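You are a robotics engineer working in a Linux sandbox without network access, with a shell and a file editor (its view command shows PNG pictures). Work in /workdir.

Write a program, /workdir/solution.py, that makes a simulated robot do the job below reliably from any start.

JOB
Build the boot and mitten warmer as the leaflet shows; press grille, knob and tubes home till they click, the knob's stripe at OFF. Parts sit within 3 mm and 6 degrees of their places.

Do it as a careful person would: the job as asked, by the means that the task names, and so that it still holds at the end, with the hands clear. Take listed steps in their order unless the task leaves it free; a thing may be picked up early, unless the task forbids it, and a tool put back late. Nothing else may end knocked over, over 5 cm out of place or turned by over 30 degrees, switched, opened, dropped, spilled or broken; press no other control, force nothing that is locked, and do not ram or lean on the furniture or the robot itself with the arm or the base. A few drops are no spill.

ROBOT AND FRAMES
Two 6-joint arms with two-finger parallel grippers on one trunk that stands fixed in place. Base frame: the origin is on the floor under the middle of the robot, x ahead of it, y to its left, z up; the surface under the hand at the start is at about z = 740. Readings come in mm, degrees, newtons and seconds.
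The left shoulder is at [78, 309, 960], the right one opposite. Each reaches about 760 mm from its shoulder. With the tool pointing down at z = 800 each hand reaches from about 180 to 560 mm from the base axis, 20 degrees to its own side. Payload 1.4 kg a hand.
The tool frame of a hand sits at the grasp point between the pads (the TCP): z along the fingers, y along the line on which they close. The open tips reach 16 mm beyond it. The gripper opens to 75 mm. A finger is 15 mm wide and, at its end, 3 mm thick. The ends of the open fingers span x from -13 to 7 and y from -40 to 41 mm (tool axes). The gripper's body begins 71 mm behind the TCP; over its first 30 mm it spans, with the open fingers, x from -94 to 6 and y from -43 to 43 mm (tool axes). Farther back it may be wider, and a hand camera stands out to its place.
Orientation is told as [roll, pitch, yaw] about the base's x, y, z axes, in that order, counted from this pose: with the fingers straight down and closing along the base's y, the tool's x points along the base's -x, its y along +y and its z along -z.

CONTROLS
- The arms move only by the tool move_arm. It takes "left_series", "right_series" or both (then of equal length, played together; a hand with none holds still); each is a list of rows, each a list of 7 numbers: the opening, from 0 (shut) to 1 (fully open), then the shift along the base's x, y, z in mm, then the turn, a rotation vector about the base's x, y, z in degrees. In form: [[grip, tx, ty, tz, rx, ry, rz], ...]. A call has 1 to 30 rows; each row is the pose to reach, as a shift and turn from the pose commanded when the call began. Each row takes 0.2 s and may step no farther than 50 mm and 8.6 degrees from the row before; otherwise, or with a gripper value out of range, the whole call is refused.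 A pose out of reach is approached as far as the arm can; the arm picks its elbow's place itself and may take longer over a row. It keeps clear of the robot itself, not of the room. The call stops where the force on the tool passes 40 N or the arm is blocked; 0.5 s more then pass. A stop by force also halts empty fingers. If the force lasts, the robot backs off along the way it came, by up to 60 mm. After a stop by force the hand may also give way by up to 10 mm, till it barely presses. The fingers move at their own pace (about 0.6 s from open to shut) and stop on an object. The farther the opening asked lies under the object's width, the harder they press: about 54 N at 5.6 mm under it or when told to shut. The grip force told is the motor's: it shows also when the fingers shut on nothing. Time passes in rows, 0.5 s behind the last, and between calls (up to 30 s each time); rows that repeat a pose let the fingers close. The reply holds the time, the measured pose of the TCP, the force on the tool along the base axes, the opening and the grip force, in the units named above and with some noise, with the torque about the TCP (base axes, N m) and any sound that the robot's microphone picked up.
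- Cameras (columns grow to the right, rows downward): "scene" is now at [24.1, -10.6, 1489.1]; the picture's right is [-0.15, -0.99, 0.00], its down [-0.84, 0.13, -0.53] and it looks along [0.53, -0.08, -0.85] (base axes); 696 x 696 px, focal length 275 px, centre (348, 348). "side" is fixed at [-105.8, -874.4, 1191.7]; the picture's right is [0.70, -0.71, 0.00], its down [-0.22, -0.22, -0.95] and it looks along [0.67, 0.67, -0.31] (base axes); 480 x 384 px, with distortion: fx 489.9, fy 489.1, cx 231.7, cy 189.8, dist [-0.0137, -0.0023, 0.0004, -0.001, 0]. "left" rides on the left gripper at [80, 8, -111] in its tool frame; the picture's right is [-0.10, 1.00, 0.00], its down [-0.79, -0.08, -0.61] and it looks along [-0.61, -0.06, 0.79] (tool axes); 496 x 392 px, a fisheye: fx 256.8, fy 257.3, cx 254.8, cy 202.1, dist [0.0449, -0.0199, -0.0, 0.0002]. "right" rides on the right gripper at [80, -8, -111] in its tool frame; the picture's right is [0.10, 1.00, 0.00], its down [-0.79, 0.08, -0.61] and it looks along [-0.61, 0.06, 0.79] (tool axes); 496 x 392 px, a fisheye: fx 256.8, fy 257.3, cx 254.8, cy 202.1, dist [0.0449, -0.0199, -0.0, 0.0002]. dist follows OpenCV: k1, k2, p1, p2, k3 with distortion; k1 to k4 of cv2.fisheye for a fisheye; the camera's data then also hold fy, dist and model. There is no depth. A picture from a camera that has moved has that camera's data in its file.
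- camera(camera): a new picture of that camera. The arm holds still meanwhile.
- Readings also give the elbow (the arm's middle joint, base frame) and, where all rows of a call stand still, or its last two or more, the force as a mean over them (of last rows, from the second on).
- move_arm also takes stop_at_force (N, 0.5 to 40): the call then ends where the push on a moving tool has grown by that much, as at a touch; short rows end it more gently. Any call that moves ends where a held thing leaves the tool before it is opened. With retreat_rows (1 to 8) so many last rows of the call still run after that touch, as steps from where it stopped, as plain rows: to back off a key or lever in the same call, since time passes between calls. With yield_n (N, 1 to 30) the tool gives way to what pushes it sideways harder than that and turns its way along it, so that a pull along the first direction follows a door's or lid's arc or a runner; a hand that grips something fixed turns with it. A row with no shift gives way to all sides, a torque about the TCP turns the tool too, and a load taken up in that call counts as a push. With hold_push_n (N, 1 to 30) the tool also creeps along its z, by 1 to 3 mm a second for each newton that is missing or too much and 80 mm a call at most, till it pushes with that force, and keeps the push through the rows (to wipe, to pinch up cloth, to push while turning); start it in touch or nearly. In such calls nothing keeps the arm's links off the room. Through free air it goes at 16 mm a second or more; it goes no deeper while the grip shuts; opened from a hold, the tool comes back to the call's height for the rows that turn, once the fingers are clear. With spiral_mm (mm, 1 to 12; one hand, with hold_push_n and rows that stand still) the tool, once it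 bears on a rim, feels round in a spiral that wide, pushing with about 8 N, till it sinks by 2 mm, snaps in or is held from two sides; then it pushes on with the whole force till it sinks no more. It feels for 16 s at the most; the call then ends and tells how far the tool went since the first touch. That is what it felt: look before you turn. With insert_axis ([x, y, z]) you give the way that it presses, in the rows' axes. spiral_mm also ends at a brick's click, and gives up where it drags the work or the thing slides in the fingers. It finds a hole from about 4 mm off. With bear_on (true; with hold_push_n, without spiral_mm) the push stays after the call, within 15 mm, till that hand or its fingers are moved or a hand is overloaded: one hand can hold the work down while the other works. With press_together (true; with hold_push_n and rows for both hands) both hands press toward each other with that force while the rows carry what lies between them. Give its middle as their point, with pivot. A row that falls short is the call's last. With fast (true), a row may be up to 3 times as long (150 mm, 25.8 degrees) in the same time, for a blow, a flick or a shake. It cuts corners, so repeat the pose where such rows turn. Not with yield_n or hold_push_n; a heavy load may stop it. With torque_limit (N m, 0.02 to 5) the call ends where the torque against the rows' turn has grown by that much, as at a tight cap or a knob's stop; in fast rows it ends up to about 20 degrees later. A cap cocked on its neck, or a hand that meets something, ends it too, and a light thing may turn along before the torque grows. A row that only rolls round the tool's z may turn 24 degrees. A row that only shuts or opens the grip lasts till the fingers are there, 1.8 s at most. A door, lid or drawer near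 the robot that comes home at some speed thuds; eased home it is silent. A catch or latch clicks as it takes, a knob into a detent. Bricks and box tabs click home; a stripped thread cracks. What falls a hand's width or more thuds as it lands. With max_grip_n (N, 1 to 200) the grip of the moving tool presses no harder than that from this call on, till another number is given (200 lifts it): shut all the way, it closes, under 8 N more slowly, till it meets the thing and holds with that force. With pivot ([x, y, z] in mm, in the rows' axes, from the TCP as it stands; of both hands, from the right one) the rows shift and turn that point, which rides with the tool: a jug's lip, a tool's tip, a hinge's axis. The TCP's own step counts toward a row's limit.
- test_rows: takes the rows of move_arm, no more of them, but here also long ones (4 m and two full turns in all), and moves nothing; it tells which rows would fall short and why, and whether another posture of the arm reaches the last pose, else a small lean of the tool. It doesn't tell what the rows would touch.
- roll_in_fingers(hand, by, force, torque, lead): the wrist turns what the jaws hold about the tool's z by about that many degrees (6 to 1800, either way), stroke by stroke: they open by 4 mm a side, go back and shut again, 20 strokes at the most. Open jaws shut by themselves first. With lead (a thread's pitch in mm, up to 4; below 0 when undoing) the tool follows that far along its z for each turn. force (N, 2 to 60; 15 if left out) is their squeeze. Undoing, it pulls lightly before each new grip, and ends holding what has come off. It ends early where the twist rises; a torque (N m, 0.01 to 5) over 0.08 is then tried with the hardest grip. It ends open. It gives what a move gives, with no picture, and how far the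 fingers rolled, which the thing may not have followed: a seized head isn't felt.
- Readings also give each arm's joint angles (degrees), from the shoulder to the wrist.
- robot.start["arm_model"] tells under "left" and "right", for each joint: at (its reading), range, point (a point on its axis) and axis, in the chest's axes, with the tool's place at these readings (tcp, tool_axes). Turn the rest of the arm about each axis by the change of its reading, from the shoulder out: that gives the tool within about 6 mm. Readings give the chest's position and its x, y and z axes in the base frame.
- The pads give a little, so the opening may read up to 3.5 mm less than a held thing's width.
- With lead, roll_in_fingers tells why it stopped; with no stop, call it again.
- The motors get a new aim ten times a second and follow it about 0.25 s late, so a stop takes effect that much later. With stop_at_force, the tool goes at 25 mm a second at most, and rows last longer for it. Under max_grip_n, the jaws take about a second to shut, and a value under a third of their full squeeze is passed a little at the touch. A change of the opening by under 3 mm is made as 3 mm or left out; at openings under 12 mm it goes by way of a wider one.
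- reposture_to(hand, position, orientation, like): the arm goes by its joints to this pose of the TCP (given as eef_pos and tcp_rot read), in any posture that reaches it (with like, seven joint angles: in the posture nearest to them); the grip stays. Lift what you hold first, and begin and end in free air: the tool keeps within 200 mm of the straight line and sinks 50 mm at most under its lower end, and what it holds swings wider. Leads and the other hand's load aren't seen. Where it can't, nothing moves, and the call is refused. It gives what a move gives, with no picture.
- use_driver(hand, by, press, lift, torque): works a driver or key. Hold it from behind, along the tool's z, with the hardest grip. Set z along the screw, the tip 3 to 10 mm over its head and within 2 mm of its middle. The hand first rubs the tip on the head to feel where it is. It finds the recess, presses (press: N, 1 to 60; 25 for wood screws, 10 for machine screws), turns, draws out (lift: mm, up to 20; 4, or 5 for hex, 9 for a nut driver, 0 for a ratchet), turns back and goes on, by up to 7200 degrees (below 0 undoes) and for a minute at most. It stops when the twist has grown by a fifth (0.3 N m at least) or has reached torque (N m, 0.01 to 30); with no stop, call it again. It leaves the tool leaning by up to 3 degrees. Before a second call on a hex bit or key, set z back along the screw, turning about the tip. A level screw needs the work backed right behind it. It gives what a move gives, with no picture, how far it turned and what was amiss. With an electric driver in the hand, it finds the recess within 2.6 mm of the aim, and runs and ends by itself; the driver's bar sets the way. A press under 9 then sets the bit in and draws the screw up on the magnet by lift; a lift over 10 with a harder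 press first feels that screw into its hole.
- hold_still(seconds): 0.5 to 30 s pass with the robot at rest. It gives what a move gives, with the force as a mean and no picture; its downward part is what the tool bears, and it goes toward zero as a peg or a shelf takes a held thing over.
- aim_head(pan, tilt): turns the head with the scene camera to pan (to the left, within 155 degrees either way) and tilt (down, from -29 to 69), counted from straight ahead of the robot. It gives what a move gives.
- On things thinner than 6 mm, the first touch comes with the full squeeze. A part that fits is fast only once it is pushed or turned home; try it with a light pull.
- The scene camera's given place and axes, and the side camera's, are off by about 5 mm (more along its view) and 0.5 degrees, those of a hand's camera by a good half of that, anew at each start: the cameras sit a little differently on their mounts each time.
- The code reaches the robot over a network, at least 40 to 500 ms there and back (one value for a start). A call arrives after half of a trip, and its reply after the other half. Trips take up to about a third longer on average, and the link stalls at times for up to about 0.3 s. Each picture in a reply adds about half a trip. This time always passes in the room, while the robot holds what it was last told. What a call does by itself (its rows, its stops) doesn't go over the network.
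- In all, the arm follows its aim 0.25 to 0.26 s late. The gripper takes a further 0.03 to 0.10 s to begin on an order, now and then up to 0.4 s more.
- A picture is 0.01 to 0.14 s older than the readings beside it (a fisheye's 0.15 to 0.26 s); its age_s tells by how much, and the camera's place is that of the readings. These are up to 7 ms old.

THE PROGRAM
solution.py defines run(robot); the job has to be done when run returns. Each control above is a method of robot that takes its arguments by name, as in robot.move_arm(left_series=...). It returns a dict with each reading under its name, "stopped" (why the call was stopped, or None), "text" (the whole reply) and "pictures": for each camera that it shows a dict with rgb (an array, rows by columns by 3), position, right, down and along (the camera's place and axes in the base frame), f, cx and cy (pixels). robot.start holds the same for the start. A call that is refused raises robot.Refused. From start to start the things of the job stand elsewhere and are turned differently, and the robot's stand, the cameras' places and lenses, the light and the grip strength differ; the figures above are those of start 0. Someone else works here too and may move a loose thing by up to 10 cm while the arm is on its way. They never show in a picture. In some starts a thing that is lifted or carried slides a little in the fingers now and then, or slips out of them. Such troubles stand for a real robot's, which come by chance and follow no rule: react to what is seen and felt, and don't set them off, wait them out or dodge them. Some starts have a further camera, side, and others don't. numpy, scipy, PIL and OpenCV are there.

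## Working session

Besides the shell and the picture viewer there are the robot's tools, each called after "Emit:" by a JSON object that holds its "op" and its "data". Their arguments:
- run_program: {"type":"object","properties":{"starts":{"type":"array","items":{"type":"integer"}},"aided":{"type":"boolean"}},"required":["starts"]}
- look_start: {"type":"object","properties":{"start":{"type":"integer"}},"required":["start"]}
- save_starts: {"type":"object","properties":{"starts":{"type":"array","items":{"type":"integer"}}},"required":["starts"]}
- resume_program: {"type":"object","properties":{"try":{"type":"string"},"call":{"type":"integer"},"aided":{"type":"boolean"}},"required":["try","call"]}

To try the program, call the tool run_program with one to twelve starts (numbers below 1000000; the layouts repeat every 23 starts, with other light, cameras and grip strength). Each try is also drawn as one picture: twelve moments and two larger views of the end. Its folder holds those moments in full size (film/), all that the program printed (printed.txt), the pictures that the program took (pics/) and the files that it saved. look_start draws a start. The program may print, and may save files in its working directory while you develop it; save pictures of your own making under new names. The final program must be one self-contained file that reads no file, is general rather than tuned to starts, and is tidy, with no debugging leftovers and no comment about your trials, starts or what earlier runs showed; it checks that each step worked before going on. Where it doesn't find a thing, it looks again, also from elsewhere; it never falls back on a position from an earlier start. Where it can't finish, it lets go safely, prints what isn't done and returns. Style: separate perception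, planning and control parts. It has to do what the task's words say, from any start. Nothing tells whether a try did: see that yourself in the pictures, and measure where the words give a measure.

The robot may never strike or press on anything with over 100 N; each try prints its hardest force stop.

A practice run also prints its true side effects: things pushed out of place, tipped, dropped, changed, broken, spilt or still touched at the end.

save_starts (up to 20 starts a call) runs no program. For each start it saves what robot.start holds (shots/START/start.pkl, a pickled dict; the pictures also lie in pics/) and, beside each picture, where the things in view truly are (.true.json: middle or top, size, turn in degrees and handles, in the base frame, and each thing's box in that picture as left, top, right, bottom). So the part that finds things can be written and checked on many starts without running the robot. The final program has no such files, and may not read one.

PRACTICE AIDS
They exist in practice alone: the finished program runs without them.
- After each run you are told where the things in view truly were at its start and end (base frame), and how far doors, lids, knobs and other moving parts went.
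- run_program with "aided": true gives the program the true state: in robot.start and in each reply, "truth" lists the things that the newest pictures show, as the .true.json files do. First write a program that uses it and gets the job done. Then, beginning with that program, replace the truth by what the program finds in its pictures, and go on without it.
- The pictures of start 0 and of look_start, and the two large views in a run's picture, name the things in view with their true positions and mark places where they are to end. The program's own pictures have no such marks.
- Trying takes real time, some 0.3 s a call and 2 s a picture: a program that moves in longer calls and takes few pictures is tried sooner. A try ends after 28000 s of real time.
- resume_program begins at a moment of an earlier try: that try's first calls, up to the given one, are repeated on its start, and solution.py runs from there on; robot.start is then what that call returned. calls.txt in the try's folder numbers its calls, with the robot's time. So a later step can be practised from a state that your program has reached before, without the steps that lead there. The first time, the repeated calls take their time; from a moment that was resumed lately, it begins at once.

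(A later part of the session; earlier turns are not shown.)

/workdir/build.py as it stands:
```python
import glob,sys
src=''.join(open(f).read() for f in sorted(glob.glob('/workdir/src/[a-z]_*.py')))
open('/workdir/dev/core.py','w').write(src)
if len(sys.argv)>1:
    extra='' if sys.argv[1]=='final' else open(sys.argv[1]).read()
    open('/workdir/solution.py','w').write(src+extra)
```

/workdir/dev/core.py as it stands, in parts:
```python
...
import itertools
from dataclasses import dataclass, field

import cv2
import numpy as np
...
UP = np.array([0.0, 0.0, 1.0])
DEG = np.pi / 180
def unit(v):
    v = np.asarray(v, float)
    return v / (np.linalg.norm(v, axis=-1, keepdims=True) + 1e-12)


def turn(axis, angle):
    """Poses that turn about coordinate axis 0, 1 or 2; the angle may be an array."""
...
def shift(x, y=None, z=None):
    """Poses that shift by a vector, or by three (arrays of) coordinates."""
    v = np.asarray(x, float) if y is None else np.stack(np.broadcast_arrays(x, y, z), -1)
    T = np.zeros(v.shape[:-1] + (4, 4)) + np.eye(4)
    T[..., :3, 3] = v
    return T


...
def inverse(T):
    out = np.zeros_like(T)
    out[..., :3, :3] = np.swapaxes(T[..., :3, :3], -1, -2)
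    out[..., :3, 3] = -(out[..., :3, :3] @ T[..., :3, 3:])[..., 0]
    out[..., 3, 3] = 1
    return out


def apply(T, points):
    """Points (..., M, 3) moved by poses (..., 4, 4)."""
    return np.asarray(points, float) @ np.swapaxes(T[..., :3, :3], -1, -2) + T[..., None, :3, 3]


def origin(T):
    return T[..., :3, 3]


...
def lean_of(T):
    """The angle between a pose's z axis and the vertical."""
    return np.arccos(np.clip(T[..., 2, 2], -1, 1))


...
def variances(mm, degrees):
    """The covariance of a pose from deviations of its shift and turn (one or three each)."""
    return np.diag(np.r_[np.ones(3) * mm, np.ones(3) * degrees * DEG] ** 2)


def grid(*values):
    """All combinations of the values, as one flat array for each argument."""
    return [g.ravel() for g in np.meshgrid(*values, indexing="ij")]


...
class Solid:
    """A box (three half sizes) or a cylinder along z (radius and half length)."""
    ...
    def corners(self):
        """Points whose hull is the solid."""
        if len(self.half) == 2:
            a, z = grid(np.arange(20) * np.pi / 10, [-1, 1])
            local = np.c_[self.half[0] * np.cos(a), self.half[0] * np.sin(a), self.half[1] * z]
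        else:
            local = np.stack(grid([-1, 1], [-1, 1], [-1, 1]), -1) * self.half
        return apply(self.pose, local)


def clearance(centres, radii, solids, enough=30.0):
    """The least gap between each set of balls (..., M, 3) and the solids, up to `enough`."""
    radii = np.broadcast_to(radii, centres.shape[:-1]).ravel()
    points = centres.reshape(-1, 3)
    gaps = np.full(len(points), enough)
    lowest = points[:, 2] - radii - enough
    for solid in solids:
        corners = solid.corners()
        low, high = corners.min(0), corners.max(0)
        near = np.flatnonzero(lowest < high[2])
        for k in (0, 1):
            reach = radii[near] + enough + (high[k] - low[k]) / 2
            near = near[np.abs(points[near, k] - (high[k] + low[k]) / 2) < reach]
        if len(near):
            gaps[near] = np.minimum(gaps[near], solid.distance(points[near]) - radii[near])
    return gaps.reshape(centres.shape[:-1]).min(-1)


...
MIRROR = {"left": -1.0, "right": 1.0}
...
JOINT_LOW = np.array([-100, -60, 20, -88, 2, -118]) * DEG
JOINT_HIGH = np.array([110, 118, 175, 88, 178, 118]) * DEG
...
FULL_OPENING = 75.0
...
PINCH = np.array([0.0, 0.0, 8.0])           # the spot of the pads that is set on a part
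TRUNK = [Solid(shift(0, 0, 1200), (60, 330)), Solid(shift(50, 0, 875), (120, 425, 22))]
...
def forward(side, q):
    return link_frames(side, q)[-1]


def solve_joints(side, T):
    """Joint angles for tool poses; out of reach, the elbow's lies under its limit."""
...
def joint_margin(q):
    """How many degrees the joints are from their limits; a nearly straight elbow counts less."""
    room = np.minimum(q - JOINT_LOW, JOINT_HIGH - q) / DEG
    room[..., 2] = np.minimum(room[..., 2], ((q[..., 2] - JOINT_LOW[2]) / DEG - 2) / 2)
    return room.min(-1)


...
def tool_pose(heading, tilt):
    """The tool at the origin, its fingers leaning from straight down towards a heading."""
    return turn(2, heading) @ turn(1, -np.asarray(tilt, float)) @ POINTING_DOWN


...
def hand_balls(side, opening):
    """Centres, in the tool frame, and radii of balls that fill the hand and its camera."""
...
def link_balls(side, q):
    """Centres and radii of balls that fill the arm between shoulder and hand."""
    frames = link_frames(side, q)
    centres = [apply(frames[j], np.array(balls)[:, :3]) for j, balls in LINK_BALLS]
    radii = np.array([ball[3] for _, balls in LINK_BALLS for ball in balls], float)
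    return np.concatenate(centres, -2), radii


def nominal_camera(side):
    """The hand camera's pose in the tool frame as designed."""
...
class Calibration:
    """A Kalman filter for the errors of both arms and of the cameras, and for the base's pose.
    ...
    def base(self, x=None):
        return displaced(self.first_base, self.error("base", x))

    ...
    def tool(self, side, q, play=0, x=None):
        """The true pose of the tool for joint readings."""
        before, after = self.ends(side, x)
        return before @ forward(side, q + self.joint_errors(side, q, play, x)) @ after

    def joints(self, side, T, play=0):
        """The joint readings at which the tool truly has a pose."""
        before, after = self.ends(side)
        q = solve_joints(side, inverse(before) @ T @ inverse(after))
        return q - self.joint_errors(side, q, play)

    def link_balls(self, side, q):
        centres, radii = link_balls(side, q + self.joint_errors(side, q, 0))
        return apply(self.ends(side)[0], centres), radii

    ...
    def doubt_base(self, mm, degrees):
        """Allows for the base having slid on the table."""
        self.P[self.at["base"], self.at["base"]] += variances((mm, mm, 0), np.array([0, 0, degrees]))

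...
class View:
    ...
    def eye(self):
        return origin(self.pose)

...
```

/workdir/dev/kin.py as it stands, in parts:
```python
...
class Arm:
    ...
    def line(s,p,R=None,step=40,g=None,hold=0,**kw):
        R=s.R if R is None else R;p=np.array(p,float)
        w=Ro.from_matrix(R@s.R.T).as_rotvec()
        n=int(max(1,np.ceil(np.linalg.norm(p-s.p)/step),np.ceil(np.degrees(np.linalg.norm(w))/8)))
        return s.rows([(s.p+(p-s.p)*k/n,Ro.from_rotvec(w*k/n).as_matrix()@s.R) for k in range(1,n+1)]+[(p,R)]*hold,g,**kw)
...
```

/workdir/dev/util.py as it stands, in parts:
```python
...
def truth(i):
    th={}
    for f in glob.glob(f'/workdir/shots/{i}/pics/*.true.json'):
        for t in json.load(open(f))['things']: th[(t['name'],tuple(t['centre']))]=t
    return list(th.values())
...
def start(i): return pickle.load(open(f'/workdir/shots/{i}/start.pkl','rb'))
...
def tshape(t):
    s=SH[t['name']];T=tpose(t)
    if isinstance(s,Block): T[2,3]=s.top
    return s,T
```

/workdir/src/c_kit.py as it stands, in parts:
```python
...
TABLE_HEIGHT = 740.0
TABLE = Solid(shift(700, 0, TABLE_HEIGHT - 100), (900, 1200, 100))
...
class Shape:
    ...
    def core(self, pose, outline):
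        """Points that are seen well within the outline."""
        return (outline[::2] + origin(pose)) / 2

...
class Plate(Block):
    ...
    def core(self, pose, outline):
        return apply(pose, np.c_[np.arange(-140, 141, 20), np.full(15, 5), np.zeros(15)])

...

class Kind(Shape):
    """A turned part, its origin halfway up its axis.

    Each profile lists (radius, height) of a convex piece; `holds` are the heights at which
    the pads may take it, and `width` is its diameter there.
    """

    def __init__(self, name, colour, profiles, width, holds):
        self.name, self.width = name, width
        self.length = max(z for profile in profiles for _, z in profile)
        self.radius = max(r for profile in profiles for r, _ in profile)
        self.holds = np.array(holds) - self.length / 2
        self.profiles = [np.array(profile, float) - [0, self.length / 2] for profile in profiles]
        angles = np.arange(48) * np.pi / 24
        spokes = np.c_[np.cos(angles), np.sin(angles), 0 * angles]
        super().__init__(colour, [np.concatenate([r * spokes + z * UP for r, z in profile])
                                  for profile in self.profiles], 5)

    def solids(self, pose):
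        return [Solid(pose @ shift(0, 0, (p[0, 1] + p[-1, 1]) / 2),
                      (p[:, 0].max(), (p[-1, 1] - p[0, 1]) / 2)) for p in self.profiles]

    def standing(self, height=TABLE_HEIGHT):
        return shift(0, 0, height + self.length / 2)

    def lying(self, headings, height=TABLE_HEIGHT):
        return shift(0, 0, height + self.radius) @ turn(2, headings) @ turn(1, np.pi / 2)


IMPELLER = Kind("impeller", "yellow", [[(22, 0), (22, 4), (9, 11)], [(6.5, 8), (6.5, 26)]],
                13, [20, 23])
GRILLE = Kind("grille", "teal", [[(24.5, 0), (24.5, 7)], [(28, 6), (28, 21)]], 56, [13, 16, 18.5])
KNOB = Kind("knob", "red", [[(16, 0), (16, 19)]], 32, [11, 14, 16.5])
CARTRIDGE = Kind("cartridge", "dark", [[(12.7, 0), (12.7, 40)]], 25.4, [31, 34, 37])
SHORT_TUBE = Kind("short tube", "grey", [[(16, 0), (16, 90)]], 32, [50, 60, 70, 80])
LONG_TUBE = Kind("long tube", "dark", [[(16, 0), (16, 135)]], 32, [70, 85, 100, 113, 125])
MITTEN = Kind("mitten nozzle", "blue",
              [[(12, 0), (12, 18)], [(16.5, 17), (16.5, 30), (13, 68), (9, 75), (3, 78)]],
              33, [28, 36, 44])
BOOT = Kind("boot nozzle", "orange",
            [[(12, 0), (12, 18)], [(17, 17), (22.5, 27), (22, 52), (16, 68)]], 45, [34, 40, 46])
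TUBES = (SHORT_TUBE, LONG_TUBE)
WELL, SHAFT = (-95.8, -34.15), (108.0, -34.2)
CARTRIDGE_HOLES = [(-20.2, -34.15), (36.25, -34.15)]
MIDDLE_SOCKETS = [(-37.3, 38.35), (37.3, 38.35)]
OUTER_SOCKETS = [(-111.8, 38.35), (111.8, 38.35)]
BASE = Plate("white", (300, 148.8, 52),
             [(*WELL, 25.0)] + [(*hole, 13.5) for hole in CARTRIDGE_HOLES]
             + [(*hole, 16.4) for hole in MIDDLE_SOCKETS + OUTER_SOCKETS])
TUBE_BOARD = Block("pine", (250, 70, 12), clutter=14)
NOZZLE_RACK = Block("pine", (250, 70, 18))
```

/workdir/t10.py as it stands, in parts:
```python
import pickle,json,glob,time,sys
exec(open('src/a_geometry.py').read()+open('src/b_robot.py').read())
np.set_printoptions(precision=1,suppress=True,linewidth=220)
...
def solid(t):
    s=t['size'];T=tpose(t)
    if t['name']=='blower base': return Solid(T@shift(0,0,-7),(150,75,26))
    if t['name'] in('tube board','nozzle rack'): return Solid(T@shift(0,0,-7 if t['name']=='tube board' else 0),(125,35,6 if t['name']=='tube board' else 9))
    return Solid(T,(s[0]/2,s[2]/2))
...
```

```bash
cd /workdir
python - <<'E'
s=open('src/a_geometry.py').read()
s=s.replace("from dataclasses import dataclass, field\n","from dataclasses import dataclass\nfrom functools import cached_property\n")
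s=s.replace('''        return apply(self.pose, local)

''','''        return apply(self.pose, local)

    @cached_property
    def bounds(self):
        corners = self.corners()
        return corners.min(0), corners.max(0)

''')
s=s.replace('''        corners = solid.corners()
        low, high = corners.min(0), corners.max(0)
''','''        low, high = solid.bounds
''')
s=s.replace('''def grid(*values):''','''def carried_over(covariance, frame, point):
    """A covariance given about a frame's origin and in its axes, about a point in outer axes."""
    lever = np.cross(np.eye(3), point - origin(frame)).T
    A = np.block([[np.eye(3), lever], [np.zeros((3, 3)), np.eye(3)]])
    A = A @ np.kron(np.eye(2), frame[:3, :3])
    return A @ covariance @ A.T


def grid(*values):''')
s=s.replace("np.ones(3) * degrees * DEG]","np.ones(3) * DEG * degrees]")
open('src/a_geometry.py','w').write(s)

s=open('src/c_kit.py').read()
s=s.replace('''class Kind(Shape):''','''class Tent(Shape):
    """A folded card that stands on the table, with its origin in the middle of its front."""

    def __init__(self, colour, width, height, lean):
        self.half, self.lean = np.array([0, width / 2, height / 2]), lean
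        super().__init__(colour, [Solid(np.eye(4), self.half).corners()], 40)

    def solids(self, pose):
        return [Solid(pose @ shift(45, 0, 0), self.half + [52, 8, 8])]

    def stances(self):
        return (turn(2, np.arange(-45, 46, 3) * DEG)
                @ shift(0, 0, TABLE_HEIGHT + self.half[2] * np.cos(self.lean)) @ turn(1, self.lean))


class Kind(Shape):''')
s=s.replace('''    def standing(self, height=TABLE_HEIGHT):''','''    def balls(self):
        """Centres and radii of balls that fill the part."""
        balls = []
        for profile in self.profiles:
            radius, low, high = profile[:, 0].max(), profile[0, 1], profile[-1, 1]
            r = min(radius, (high - low) / 2, 8)
            for z, a in zip(*grid(np.linspace(low + r, high - r, int((high - low) / 16) + 1),
                                  np.arange(8) * np.pi / 4)):
                balls.append(((radius - r) * np.cos(a), (radius - r) * np.sin(a), z, r))
        return np.array(balls)[:, :3], np.array(balls)[:, 3]

    def standing(self, height=TABLE_HEIGHT):''')
s=s.replace('32, [50, 60, 70, 80])','32, [45, 57, 69, 80])').replace('32, [70, 85, 100, 113, 125])','32, [68, 84, 99, 113, 125])')
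s+='''LEAFLET = Tent("white", 420, 301, 30.5 * DEG)


@dataclass(eq=False)
class Seat:
    """The place of one part; heights count from the base's top."""
    kind: Kind
    spot: tuple
    bottom: float           # of the part when it is home
    depth: float            # how far it sinks from where it first can touch
    clicks: bool = False
    on: "Seat" = None       # the seat of the part that carries it

    def pose(self):
        """In the base's frame; the knob's stripe, its x axis, points to OFF."""
        return shift(*self.spot, self.bottom + self.kind.length / 2) @ turn(2, np.pi / 2)


def leaflet_steps():
    """The seats in the leaflet's order; those within one list may be filled in any order."""
    short = [Seat(SHORT_TUBE, spot, -20, 20, True) for spot in MIDDLE_SOCKETS]
    long = [Seat(LONG_TUBE, spot, -20, 20, True) for spot in OUTER_SOCKETS]
    return [[Seat(IMPELLER, WELL, -20, 20)],
            [Seat(GRILLE, WELL, -6, 6, True)],
            [Seat(KNOB, SHAFT, 1, 14, True)],
            [Seat(CARTRIDGE, spot, -20, 20) for spot in CARTRIDGE_HOLES],
            short, [Seat(MITTEN, tube.spot, 53, 17, on=tube) for tube in short],
            long, [Seat(BOOT, tube.spot, 98, 17, on=tube) for tube in long]]


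@dataclass(eq=False)
class Thing:
    """One thing in the room; its pose is None while nobody knows where it is."""
    shape: Shape
    pose: np.ndarray = None
    seat: Seat = None
    held: bool = False


class World:
    """What is believed about the things on the table."""

    def __init__(self, steps):
        self.base = Thing(BASE)
        self.parts = [Thing(seat.kind) for step in steps for seat in step]
        self.fixtures = [Thing(LEAFLET), Thing(NOZZLE_RACK), Thing(TUBE_BOARD)]

    def known(self, without=()):
        return [thing for thing in [self.base] + self.fixtures + self.parts
                if thing.pose is not None and not any(thing is other for other in without)]

    def loose(self, kind=None):
        return [part for part in self.parts
                if part.seat is None and not part.held and kind in (None, part.shape)]

    def part_in(self, seat):
        return next((part for part in self.parts if seat and part.seat is seat), None)

    def solids(self, without=()):
        solids = [solid for thing in self.known(without) for solid in thing.shape.solids(thing.pose)]
        if self.base.pose is not None and not any(part.seat for part in self.parts if part.shape is KNOB):
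            solids.append(Solid(self.base.pose @ shift(*SHAFT, 7.5), (4, 7.5)))
        return solids

    def place_base(self, pose):
        """Moves the base, and with it all that is built in."""
        for part in self.parts:
            if part.seat:
                part.pose = pose @ inverse(self.base.pose) @ part.pose
        self.base.pose = pose

    def goal(self, seat):
        """The pose that a part is to have in a seat."""
        carrier = self.part_in(seat.on)
        if carrier is None:
            return self.base.pose @ seat.pose()
        return carrier.pose @ inverse(seat.on.pose()) @ seat.pose()
'''
open('src/c_kit.py','w').write(s)
s=open('src/d_calibration.py').read()
s=s.replace("variances((mm, mm, 0), np.array([0, 0, degrees]))","variances((mm, mm, 0), (0, 0, degrees))")
open('src/d_calibration.py','w').write(s)
E
cat > src/g_planning.py <<'E'


# ======================================================================================
# Planning: how to take a part, where to put it down, and the way there
# ======================================================================================

PARKED = np.array([-55, 0, 92, 78, 90, 0]) * DEG
ARM_ROOM = 25.0         # kept around an arm on its way


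def opening_for(kind, seated=False):
    """The opening with which the fingers pass a part."""
    return min(kind.width + (12 if seated else 18), FULL_OPENING)


def rising(tool):
    """The way up from a grasp that leads along the pads."""
    closing = tool[..., :3, 1]
    return unit(UP - closing * closing[..., 2:])


def risen(tool, by):
    return shift(by * rising(tool)) @ tool


@dataclass(eq=False)
class Stop:
    """A pose at which a part rests, and what it costs to have a hand on it there."""
    pose: np.ndarray
    seat: Seat = None
    costs: np.ndarray = None        # by hand and grasp
    frames: np.ndarray = None       # the best of the poses that look the same, by hand and grasp
    checked: bool = False           # against the things around it


@dataclass
class Move:
    """One hand takes a part, seen as lying at `start`, to `goal`."""
    side: str
    grasp: np.ndarray               # the tool's pose in the part's frame
    start: np.ndarray
    goal: np.ndarray
    seat: Seat


class Planner:
    LOOK_RISE = 30.0                # how far over a part the hand stops to look at it
    SEAT_RISE = 7.0                 # how far over the rim of its seat a part is aimed
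    RELAY_COST = 2.5

    def __init__(self, world, calibration):
        self.world, self.calibration = world, calibration
        self.random = np.random.default_rng(0)
        self.grasp_sets = {}

    # ---- grasps ----

    def grasps(self, kind):
        """Tool poses in a part's frame at which the hand fits on it, with their own costs."""
        if kind not in self.grasp_sets:
            tilts = np.arange(-90, 91, 6) if kind in TUBES else np.arange(-40, 91, 5)
            spins = np.arange(0, 360, 7.5) if kind is KNOB else [0]
            tilt, hold, spin = grid(tilts[tilts < 61] if kind is KNOB else tilts, kind.holds, spins)
            grasps = shift(0, 0, hold) @ tool_pose(spin * DEG, tilt * DEG) @ shift(-PINCH)
            gaps = np.min([self.hand_gaps(side, grasps, opening_for(kind), kind.solids(np.eye(4)), 0)
                           for side in MIRROR], 0)
            costs = 4 / (gaps.clip(0) + 1) + (0 if kind in TUBES else 0.08 * (hold - hold.min()))
            self.grasp_sets[kind] = grasps[gaps > 2], costs[gaps > 2]
        return self.grasp_sets[kind]

    @staticmethod
    def alike(kind):
        """The turns of a part that leave it looking the same."""
        spins = turn(2, np.arange(0, 1 if kind is KNOB else 360, 7.5) * DEG)
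        return np.concatenate([spins, turn(0, np.pi) @ spins]) if kind in TUBES else spins

    @staticmethod
    def hand_gaps(side, tools, opening, solids, growth=0.04):
        """Clearances of the hand, whose parts count as larger the farther back they are."""
        centres, radii = hand_balls(side, opening)
        radii = radii + np.clip(-growth * centres[:, 2], 0, 4)
        return clearance(apply(tools, centres), radii, solids, 20.0)

    def rate(self, side, part, tools, seat, checked=True):
        """The cost of having the hand at each of some poses on a part; inf where it cannot."""
        costs = np.full(len(tools), np.inf)
        rise = seat.depth + self.SEAT_RISE if seat else self.LOOK_RISE
        lean, roll = np.pi - lean_of(tools), np.abs(tools[:, 2, 1])
        k = np.flatnonzero((lean < 78 * DEG) & (roll < 0.52))
        k = k[joint_margin(solve_joints(side, tools[k])) > -8]
        q = self.calibration.joints(side, tools[k])
        margin = joint_margin(q)
        k, q, margin = k[margin > 1], q[margin > 1], margin[margin > 1]
        margin = np.minimum(margin, joint_margin(self.calibration.joints(side, risen(tools[k], rise))))
        k, q, margin = k[margin > 1], q[margin > 1], margin[margin > 1]
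        gaps = np.clip(apply(tools[k], [(7, 0, 16), (-7, 0, 16), (100, 0, -110)])[..., 2].min(1)
                       - TABLE_HEIGHT - 25 * roll[k], None, 20)
        if checked and len(k):
            solids = [TABLE] + self.world.solids([part])
            opening = opening_for(part.shape, seat is not None)
            gaps = clearance(*self.calibration.link_balls(side, q), solids + TRUNK) - 10
            for height in (0, rise):
                free = gaps > 1.5
                gaps[free] = np.minimum(gaps[free], self.hand_gaps(
                    side, risen(tools[k[free]], height), opening, solids))
        leaning = ((lean[k] - 10 * DEG) / (45 * DEG)) ** 2 * (1.0 if seat else 0.3)
        costs[k] = np.where(gaps > 1.5, 10 / gaps.clip(1) + 4 / margin + leaning + 4 * roll[k] ** 2,
                            np.inf)
        return costs

    def assess(self, part, stop, checked):
        grasps, own = self.grasps(part.shape)
        frames = stop.pose @ self.alike(part.shape)
        tools = (frames[:, None] @ grasps).reshape(-1, 4, 4)
        costs = np.array([self.rate(side, part, tools, stop.seat, checked) for side in MIRROR])
        costs = costs.reshape(2, len(frames), len(grasps))
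        stop.costs, stop.frames, stop.checked = costs.min(1) + own / 2, frames[costs.argmin(1)], checked
        return stop

    # ---- sequences of moves ----

    def relay_stops(self, part):
        """Free places on the table where a part can be put down and taken anew."""
        kind = part.shape
        x, y = grid(np.arange(300, 641, 20), np.arange(-400, 441, 20))
        spots = np.c_[x, y, np.full(len(x), TABLE_HEIGHT + 8)]
        reach = kind.length / 2 if kind in TUBES else kind.radius
        room = clearance(spots[:, None], reach, self.world.solids([part]), 70.0)
        chosen = []
        for k in np.argsort(-room + 0.05 * np.hypot(x - 380, y)):
            if room[k] > 18 and all(np.linalg.norm(spots[k] - spots[j]) > 95 for j in chosen):
                chosen.append(k)
        if kind in TUBES:
            stances = kind.lying(np.arange(0, 180, 30) * DEG)
        else:
            stances = kind.standing() @ turn(2, np.arange(0, 360 if kind is KNOB else 1, 45) * DEG)
        return [Stop(shift(x[k], y[k], 0) @ stance) for k in chosen for stance in stances]

    def cheapest_chain(self, first, relays, ends):
        """The cheapest list of stops from the first to an end, over two relays at most."""
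        def step(a, b):
            return (a.costs + b.costs).min()

        chains = [(0.0, [first])]
        best = (np.inf, None)
        for _ in range(3):
            for (cost, chain), end in itertools.product(chains, ends):
                best = min(best, (cost + step(chain[-1], end), chain + [end]), key=lambda c: c[0])
            chains = [min(((cost + step(chain[-1], relay) + self.RELAY_COST, chain + [relay])
                           for cost, chain in chains), key=lambda c: c[0], default=(np.inf, None))
                      for relay in relays]
            chains = sorted((c for c in chains if c[0] < best[0]), key=lambda c: c[0])[:40]
        return best

    def next_move(self, part, seats, with_relays=True):
        """The cost of the best way to get a part into one of some seats, and its first move."""
        first = self.assess(part, Stop(part.pose), True)
        if not np.isfinite(first.costs).any():
            return np.inf, None
        ends = [self.assess(part, Stop(self.world.goal(seat), seat), True) for seat in seats]
        cost, chain = self.cheapest_chain(first, [], ends)
        least = first.costs.min() + min(end.costs.min() for end in ends)
        if with_relays and cost > least + self.RELAY_COST + 3:
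            relays = [self.assess(part, stop, False) for stop in self.relay_stops(part)]
            while True:
                cost, chain = self.cheapest_chain(first, relays, ends)
                unchecked = [stop for stop in chain or () if not stop.checked]
                if not unchecked:
                    break
                self.assess(part, unchecked[0], True)
        if chain is None:
            return np.inf, None
        best = np.unravel_index((first.costs + chain[1].costs).argmin(), first.costs.shape)
        return cost, Move(list(MIRROR)[best[0]], self.grasps(part.shape)[0][best[1]],
                          first.frames[best], chain[1].frames[best], chain[1].seat)

    # ---- ways through the air ----

    def arm_gaps(self, side, q, opening, load):
        """Clearances of a whole arm in several postures; the load is a part and its grasp."""
        centres, radii = hand_balls(side, opening)
        solids = [TABLE] + TRUNK + self.world.solids([load[0]] if load else [])
        if load:
            inner, sizes = load[0].shape.balls()
            centres, radii = np.r_[centres, apply(inverse(load[1]), inner)], np.r_[radii, sizes]
        hand = apply(self.calibration.tool(side, q), centres)
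        return np.minimum(clearance(hand, radii, solids, 70.0),
                          clearance(*self.calibration.link_balls(side, q), solids, 70.0))

    @staticmethod
    def travel_of(q0, q1):
        """Roughly how far, in mm, the hand gets between postures."""
        return np.linalg.norm((q1 - q0) * [550, 450, 400, 280, 220, 130], axis=-1)

    def postures_along(self, q0, q1):
        return np.linspace(q0, q1, int(self.travel_of(q0, q1) / 10) + 2)

    def route(self, side, start, goal, opening, load=None, room=ARM_ROOM):
        """Postures along a free way between two, and the clearance at each; or None."""
        ends = np.array([start, goal])
        end_gaps = self.arm_gaps(side, ends, opening, load)

        def is_free(q0, q1):
            q = self.postures_along(q0, q1)
            needed = (end_gaps - 1.5 + 0.12 * self.travel_of(q[:, None], ends)).min(1)
            return (self.arm_gaps(side, q, opening, load) > np.minimum(needed, room)).all()

        corners = [start, goal] if is_free(start, goal) else self.explore(start, goal, is_free)
        if corners is None:
            return self.route(side, start, goal, opening, load, room / 2) if room > 8 else None
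        q = np.concatenate([self.postures_along(a, b) for a, b in zip(corners, corners[1:])])
        return q, self.arm_gaps(side, q, opening, load)

    def explore(self, start, goal, is_free):
        """Grows random trees from both postures until they meet; returns the way's corners."""
        trees = [[[start]], [[goal]]]
        for attempt in range(300):
            mine, other = trees[attempt % 2], trees[1 - attempt % 2]
            aim = mine[0][0] + self.random.uniform(0, 0.6) * (other[0][0] - mine[0][0])
            aim = aim + self.random.normal([0, -22, 3, 10, 0, 0], [15, 15, 18, 18, 15, 20]) * DEG
            aim = np.clip(aim, JOINT_LOW + 5 * DEG, JOINT_HIGH - 5 * DEG)
            branch = min(mine, key=lambda way: self.travel_of(way[-1], aim))
            share = min(1, self.random.uniform(40, 250) / self.travel_of(branch[-1], aim))
            new = branch[-1] + share * (aim - branch[-1])
            if is_free(branch[-1], new):
                mine.append(branch + [new])
                meeting = min(other, key=lambda way: self.travel_of(way[-1], new))
                if is_free(new, meeting[-1]):
                    way = mine[-1] + meeting[::-1]
                    return self.shortened(way[::-1] if attempt % 2 else way, is_free)
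        return None

    @staticmethod
    def shortened(way, is_free):
        corners, k = [way[0]], 0
        while k < len(way) - 1:
            k = next(j for j in range(len(way) - 1, k, -1) if j == k + 1 or is_free(way[k], way[j]))
            corners.append(way[k])
        return corners

    # ---- places to look from ----

    def viewpoints(self, side, target, distances, room):
        """Free postures from which the hand's camera has a point in the open half of its view."""
        heading, tilt, roll, distance = grid(np.arange(-100, 101, 20), np.arange(-5, 51, 11),
                                             [-20, 0, 20], distances)
        sight = nominal_camera(side) @ turn(0, 14 * DEG) @ shift(0, 0, distance)
        tools = turn(2, heading * DEG) @ turn(0, roll * DEG) @ tool_pose(0, tilt * DEG)
        tools = shift(target - origin(tools @ sight)) @ tools
        q = self.calibration.joints(side, tools)
        q = q[joint_margin(q) > 5]
        return q[self.arm_gaps(side, q, FULL_OPENING, None) > room] if len(q) else q
E
python build.py
cat > /tmp/p.py <<'E'
import sys; sys.path.insert(0,'/workdir/dev')
from util import *
def make(i):
    steps=leaflet_steps();w=World(steps);cal=Calibration()
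    for t in truth(i):
        s,T=tshape(t)
        th=[x for x in [w.base]+w.fixtures+w.parts if x.shape is s and x.pose is None][0];th.pose=T
    return steps,w,cal
def desc(T): return f"{180-lean_of(T)/DEG:.0f}"
if __name__=='__main__':
  print(forward('left',PARKED)[:3],forward('right',PARKED)[:3,3])
  for i in map(int,sys.argv[1:]):
    steps,w,cal=make(i);P=Planner(w,cal);t0=time.time();line=[]
    for step in steps:
        seats=list(step)
        while seats:
            parts=w.loose(seats[0].kind)
            if not parts or parts[0].pose is None: line.append('MISSING');break
            (c,m),p=min(((P.next_move(p,seats),p) for p in parts if p.pose is not None),key=lambda x:x[0][0])
            s=p.shape.name[:3]+':';n=0
            while m is not None and n<4:
                s+=f"{m.side[0].upper()}{desc(m.start@m.grasp)}>{desc(m.goal@m.grasp)} ";p.pose=m.goal;n+=1
                if m.seat: break
                c2,m=P.next_move(p,seats)
            if m is None or not m.seat: s+='FAIL';st=seats[0];p.pose=w.goal(st)
            else: st=m.seat
            p.seat=st;seats.remove(st);line.append(s+f"({c:.0f})")
    print(i,f'{time.time()-t0:.0f}s',' '.join(line),flush=True)
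E
(python /tmp/p.py 0 1 2 3 4 5 > /tmp/p1.txt &  python /tmp/p.py 11 12 14 16 21 > /tmp/p2.txt; wait); cat /tmp/p1.txt /tmp/p2.txt
```

```text
[[  -0.56   -0.82    0.1   212.19]
 [  -0.81    0.57    0.14  517.35]
 [  -0.17    0.     -0.98 1031.12]] [ 212.19 -517.35 1031.12]
0 2s imp:FAIL(inf) gri:L0>0 (5) kno:R0>0 (4) car:R0>0 (3) car:R0>0 (3) sho:L39>42 (6) sho:FAIL(inf) mit:R25>25 (3) mit:R35>35 (3) lon:L41>42 (3) lon:R48>42 (4) boo:R35>35 (2) boo:R45>45 (3)
1 3s imp:FAIL(inf) gri:L0>0 (4) kno:R0>0 (3) car:L0>0 (3) car:R0>0 (3) sho:FAIL(inf) sho:L6>6 R48>42 (10) mit:R15>15 (3) mit:R30>30 (3) lon:L48>42 (4) lon:L48>42 (4) boo:L15>15 (2) boo:R15>15 (2)
2 3s imp:FAIL(inf) gri:L35>35 (7) kno:R0>0 (4) car:L0>0 (3) car:L25>25 (3) sho:L48>42 (3) sho:L30>60 (4) mit:R15>15 (3) mit:R25>25 (3) lon:L46>36 (2) lon:L13>18 R42>48 (10) boo:R15>15 (2) boo:R40>40 (3)
3 2s imp:FAIL(inf) gri:L0>0 (5) kno:R0>0 (3) car:L0>0 (3) car:R25>25 (3) sho:L48>42 (4) sho:L48>42 (4) mit:R20>20 (3) mit:L25>25 (3) lon:L54>36 (4) lon:L48>42 (6) boo:R15>15 (2) boo:R55>55 (4)
4 2s imp:FAIL(inf) gri:L25>25 (6) kno:R0>0 (4) car:R0>0 (3) car:R20>20 (3) sho:L48>36 (3) sho:L48>42 (4) mit:R10>10 (3) mit:R20>20 (3) lon:L54>36 (3) lon:L48>42 (5) boo:R15>15 (2) boo:R40>40 (3)
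5 4s imp:FAIL(inf) gri:L0>0 (5) kno:R0>0 (4) car:R0>0 (3) car:R40>40 (4) sho:L48>42 (4) sho:L14>12 R48>42 (10) mit:R30>30 (3) mit:R40>40 (3) lon:L52>30 (3) lon:L6>6 R48>42 (10) boo:R30>30 (2) boo:R50>50 (4)
[[  -0.56   -0.82    0.1   212.19]
 [  -0.81    0.57    0.14  517.35]
 [  -0.17    0.     -0.98 1031.12]] [ 212.19 -517.35 1031.12]
11 6s imp:FAIL(inf) gri:FAIL(inf) kno:R0>0 L40>40 (11) car:L50>50 (4) car:R55>55 (5) sho:L24>66 (5) sho:L36>54 (5) mit:R45>45 (4) mit:R45>45 (4) lon:L48>42 (4) lon:L0>0 R36>54 (10) boo:R45>45 (3) boo:R50>50 (5)
12 2s imp:FAIL(inf) gri:L0>0 (5) kno:R30>30 (4) car:R10>10 (3) car:R25>25 (3) sho:L36>54 (5) sho:FAIL(inf) mit:R35>35 (3) mit:R40>40 (3) lon:L48>36 (3) lon:L48>48 R36>54 (11) boo:R35>35 (2) boo:R50>50 (3)
14 2s imp:FAIL(inf) gri:L0>0 (5) kno:R40>40 (5) car:L20>20 (3) car:R30>30 (3) sho:L48>42 (9) sho:L36>54 (4) mit:R45>45 (4) mit:R55>55 (6) lon:L45>36 (3) lon:L30>60 (5) boo:R40>40 (3) boo:R35>35 L35>35 (7)
16 3s imp:FAIL(inf) gri:L25>25 (7) kno:R45>45 (7) car:R5>5 (3) car:R30>30 (3) sho:L39>42 (2) sho:FAIL(inf) mit:R30>30 (3) mit:R40>40 (3) lon:L48>48 (3) lon:L48>48 R18>72 (16) boo:R20>20 (2) boo:R55>55 (4)
21 2s imp:FAIL(inf) gri:L0>0 (4) kno:R5>5 (4) car:R0>0 (3) car:R5>5 (3) sho:L45>36 (2) sho:L10>72 (5) mit:R25>25 (3) mit:R35>35 (3) lon:L48>42 (4) lon:FAIL(inf) boo:R25>25 (2) boo:R45>45 (3)
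```

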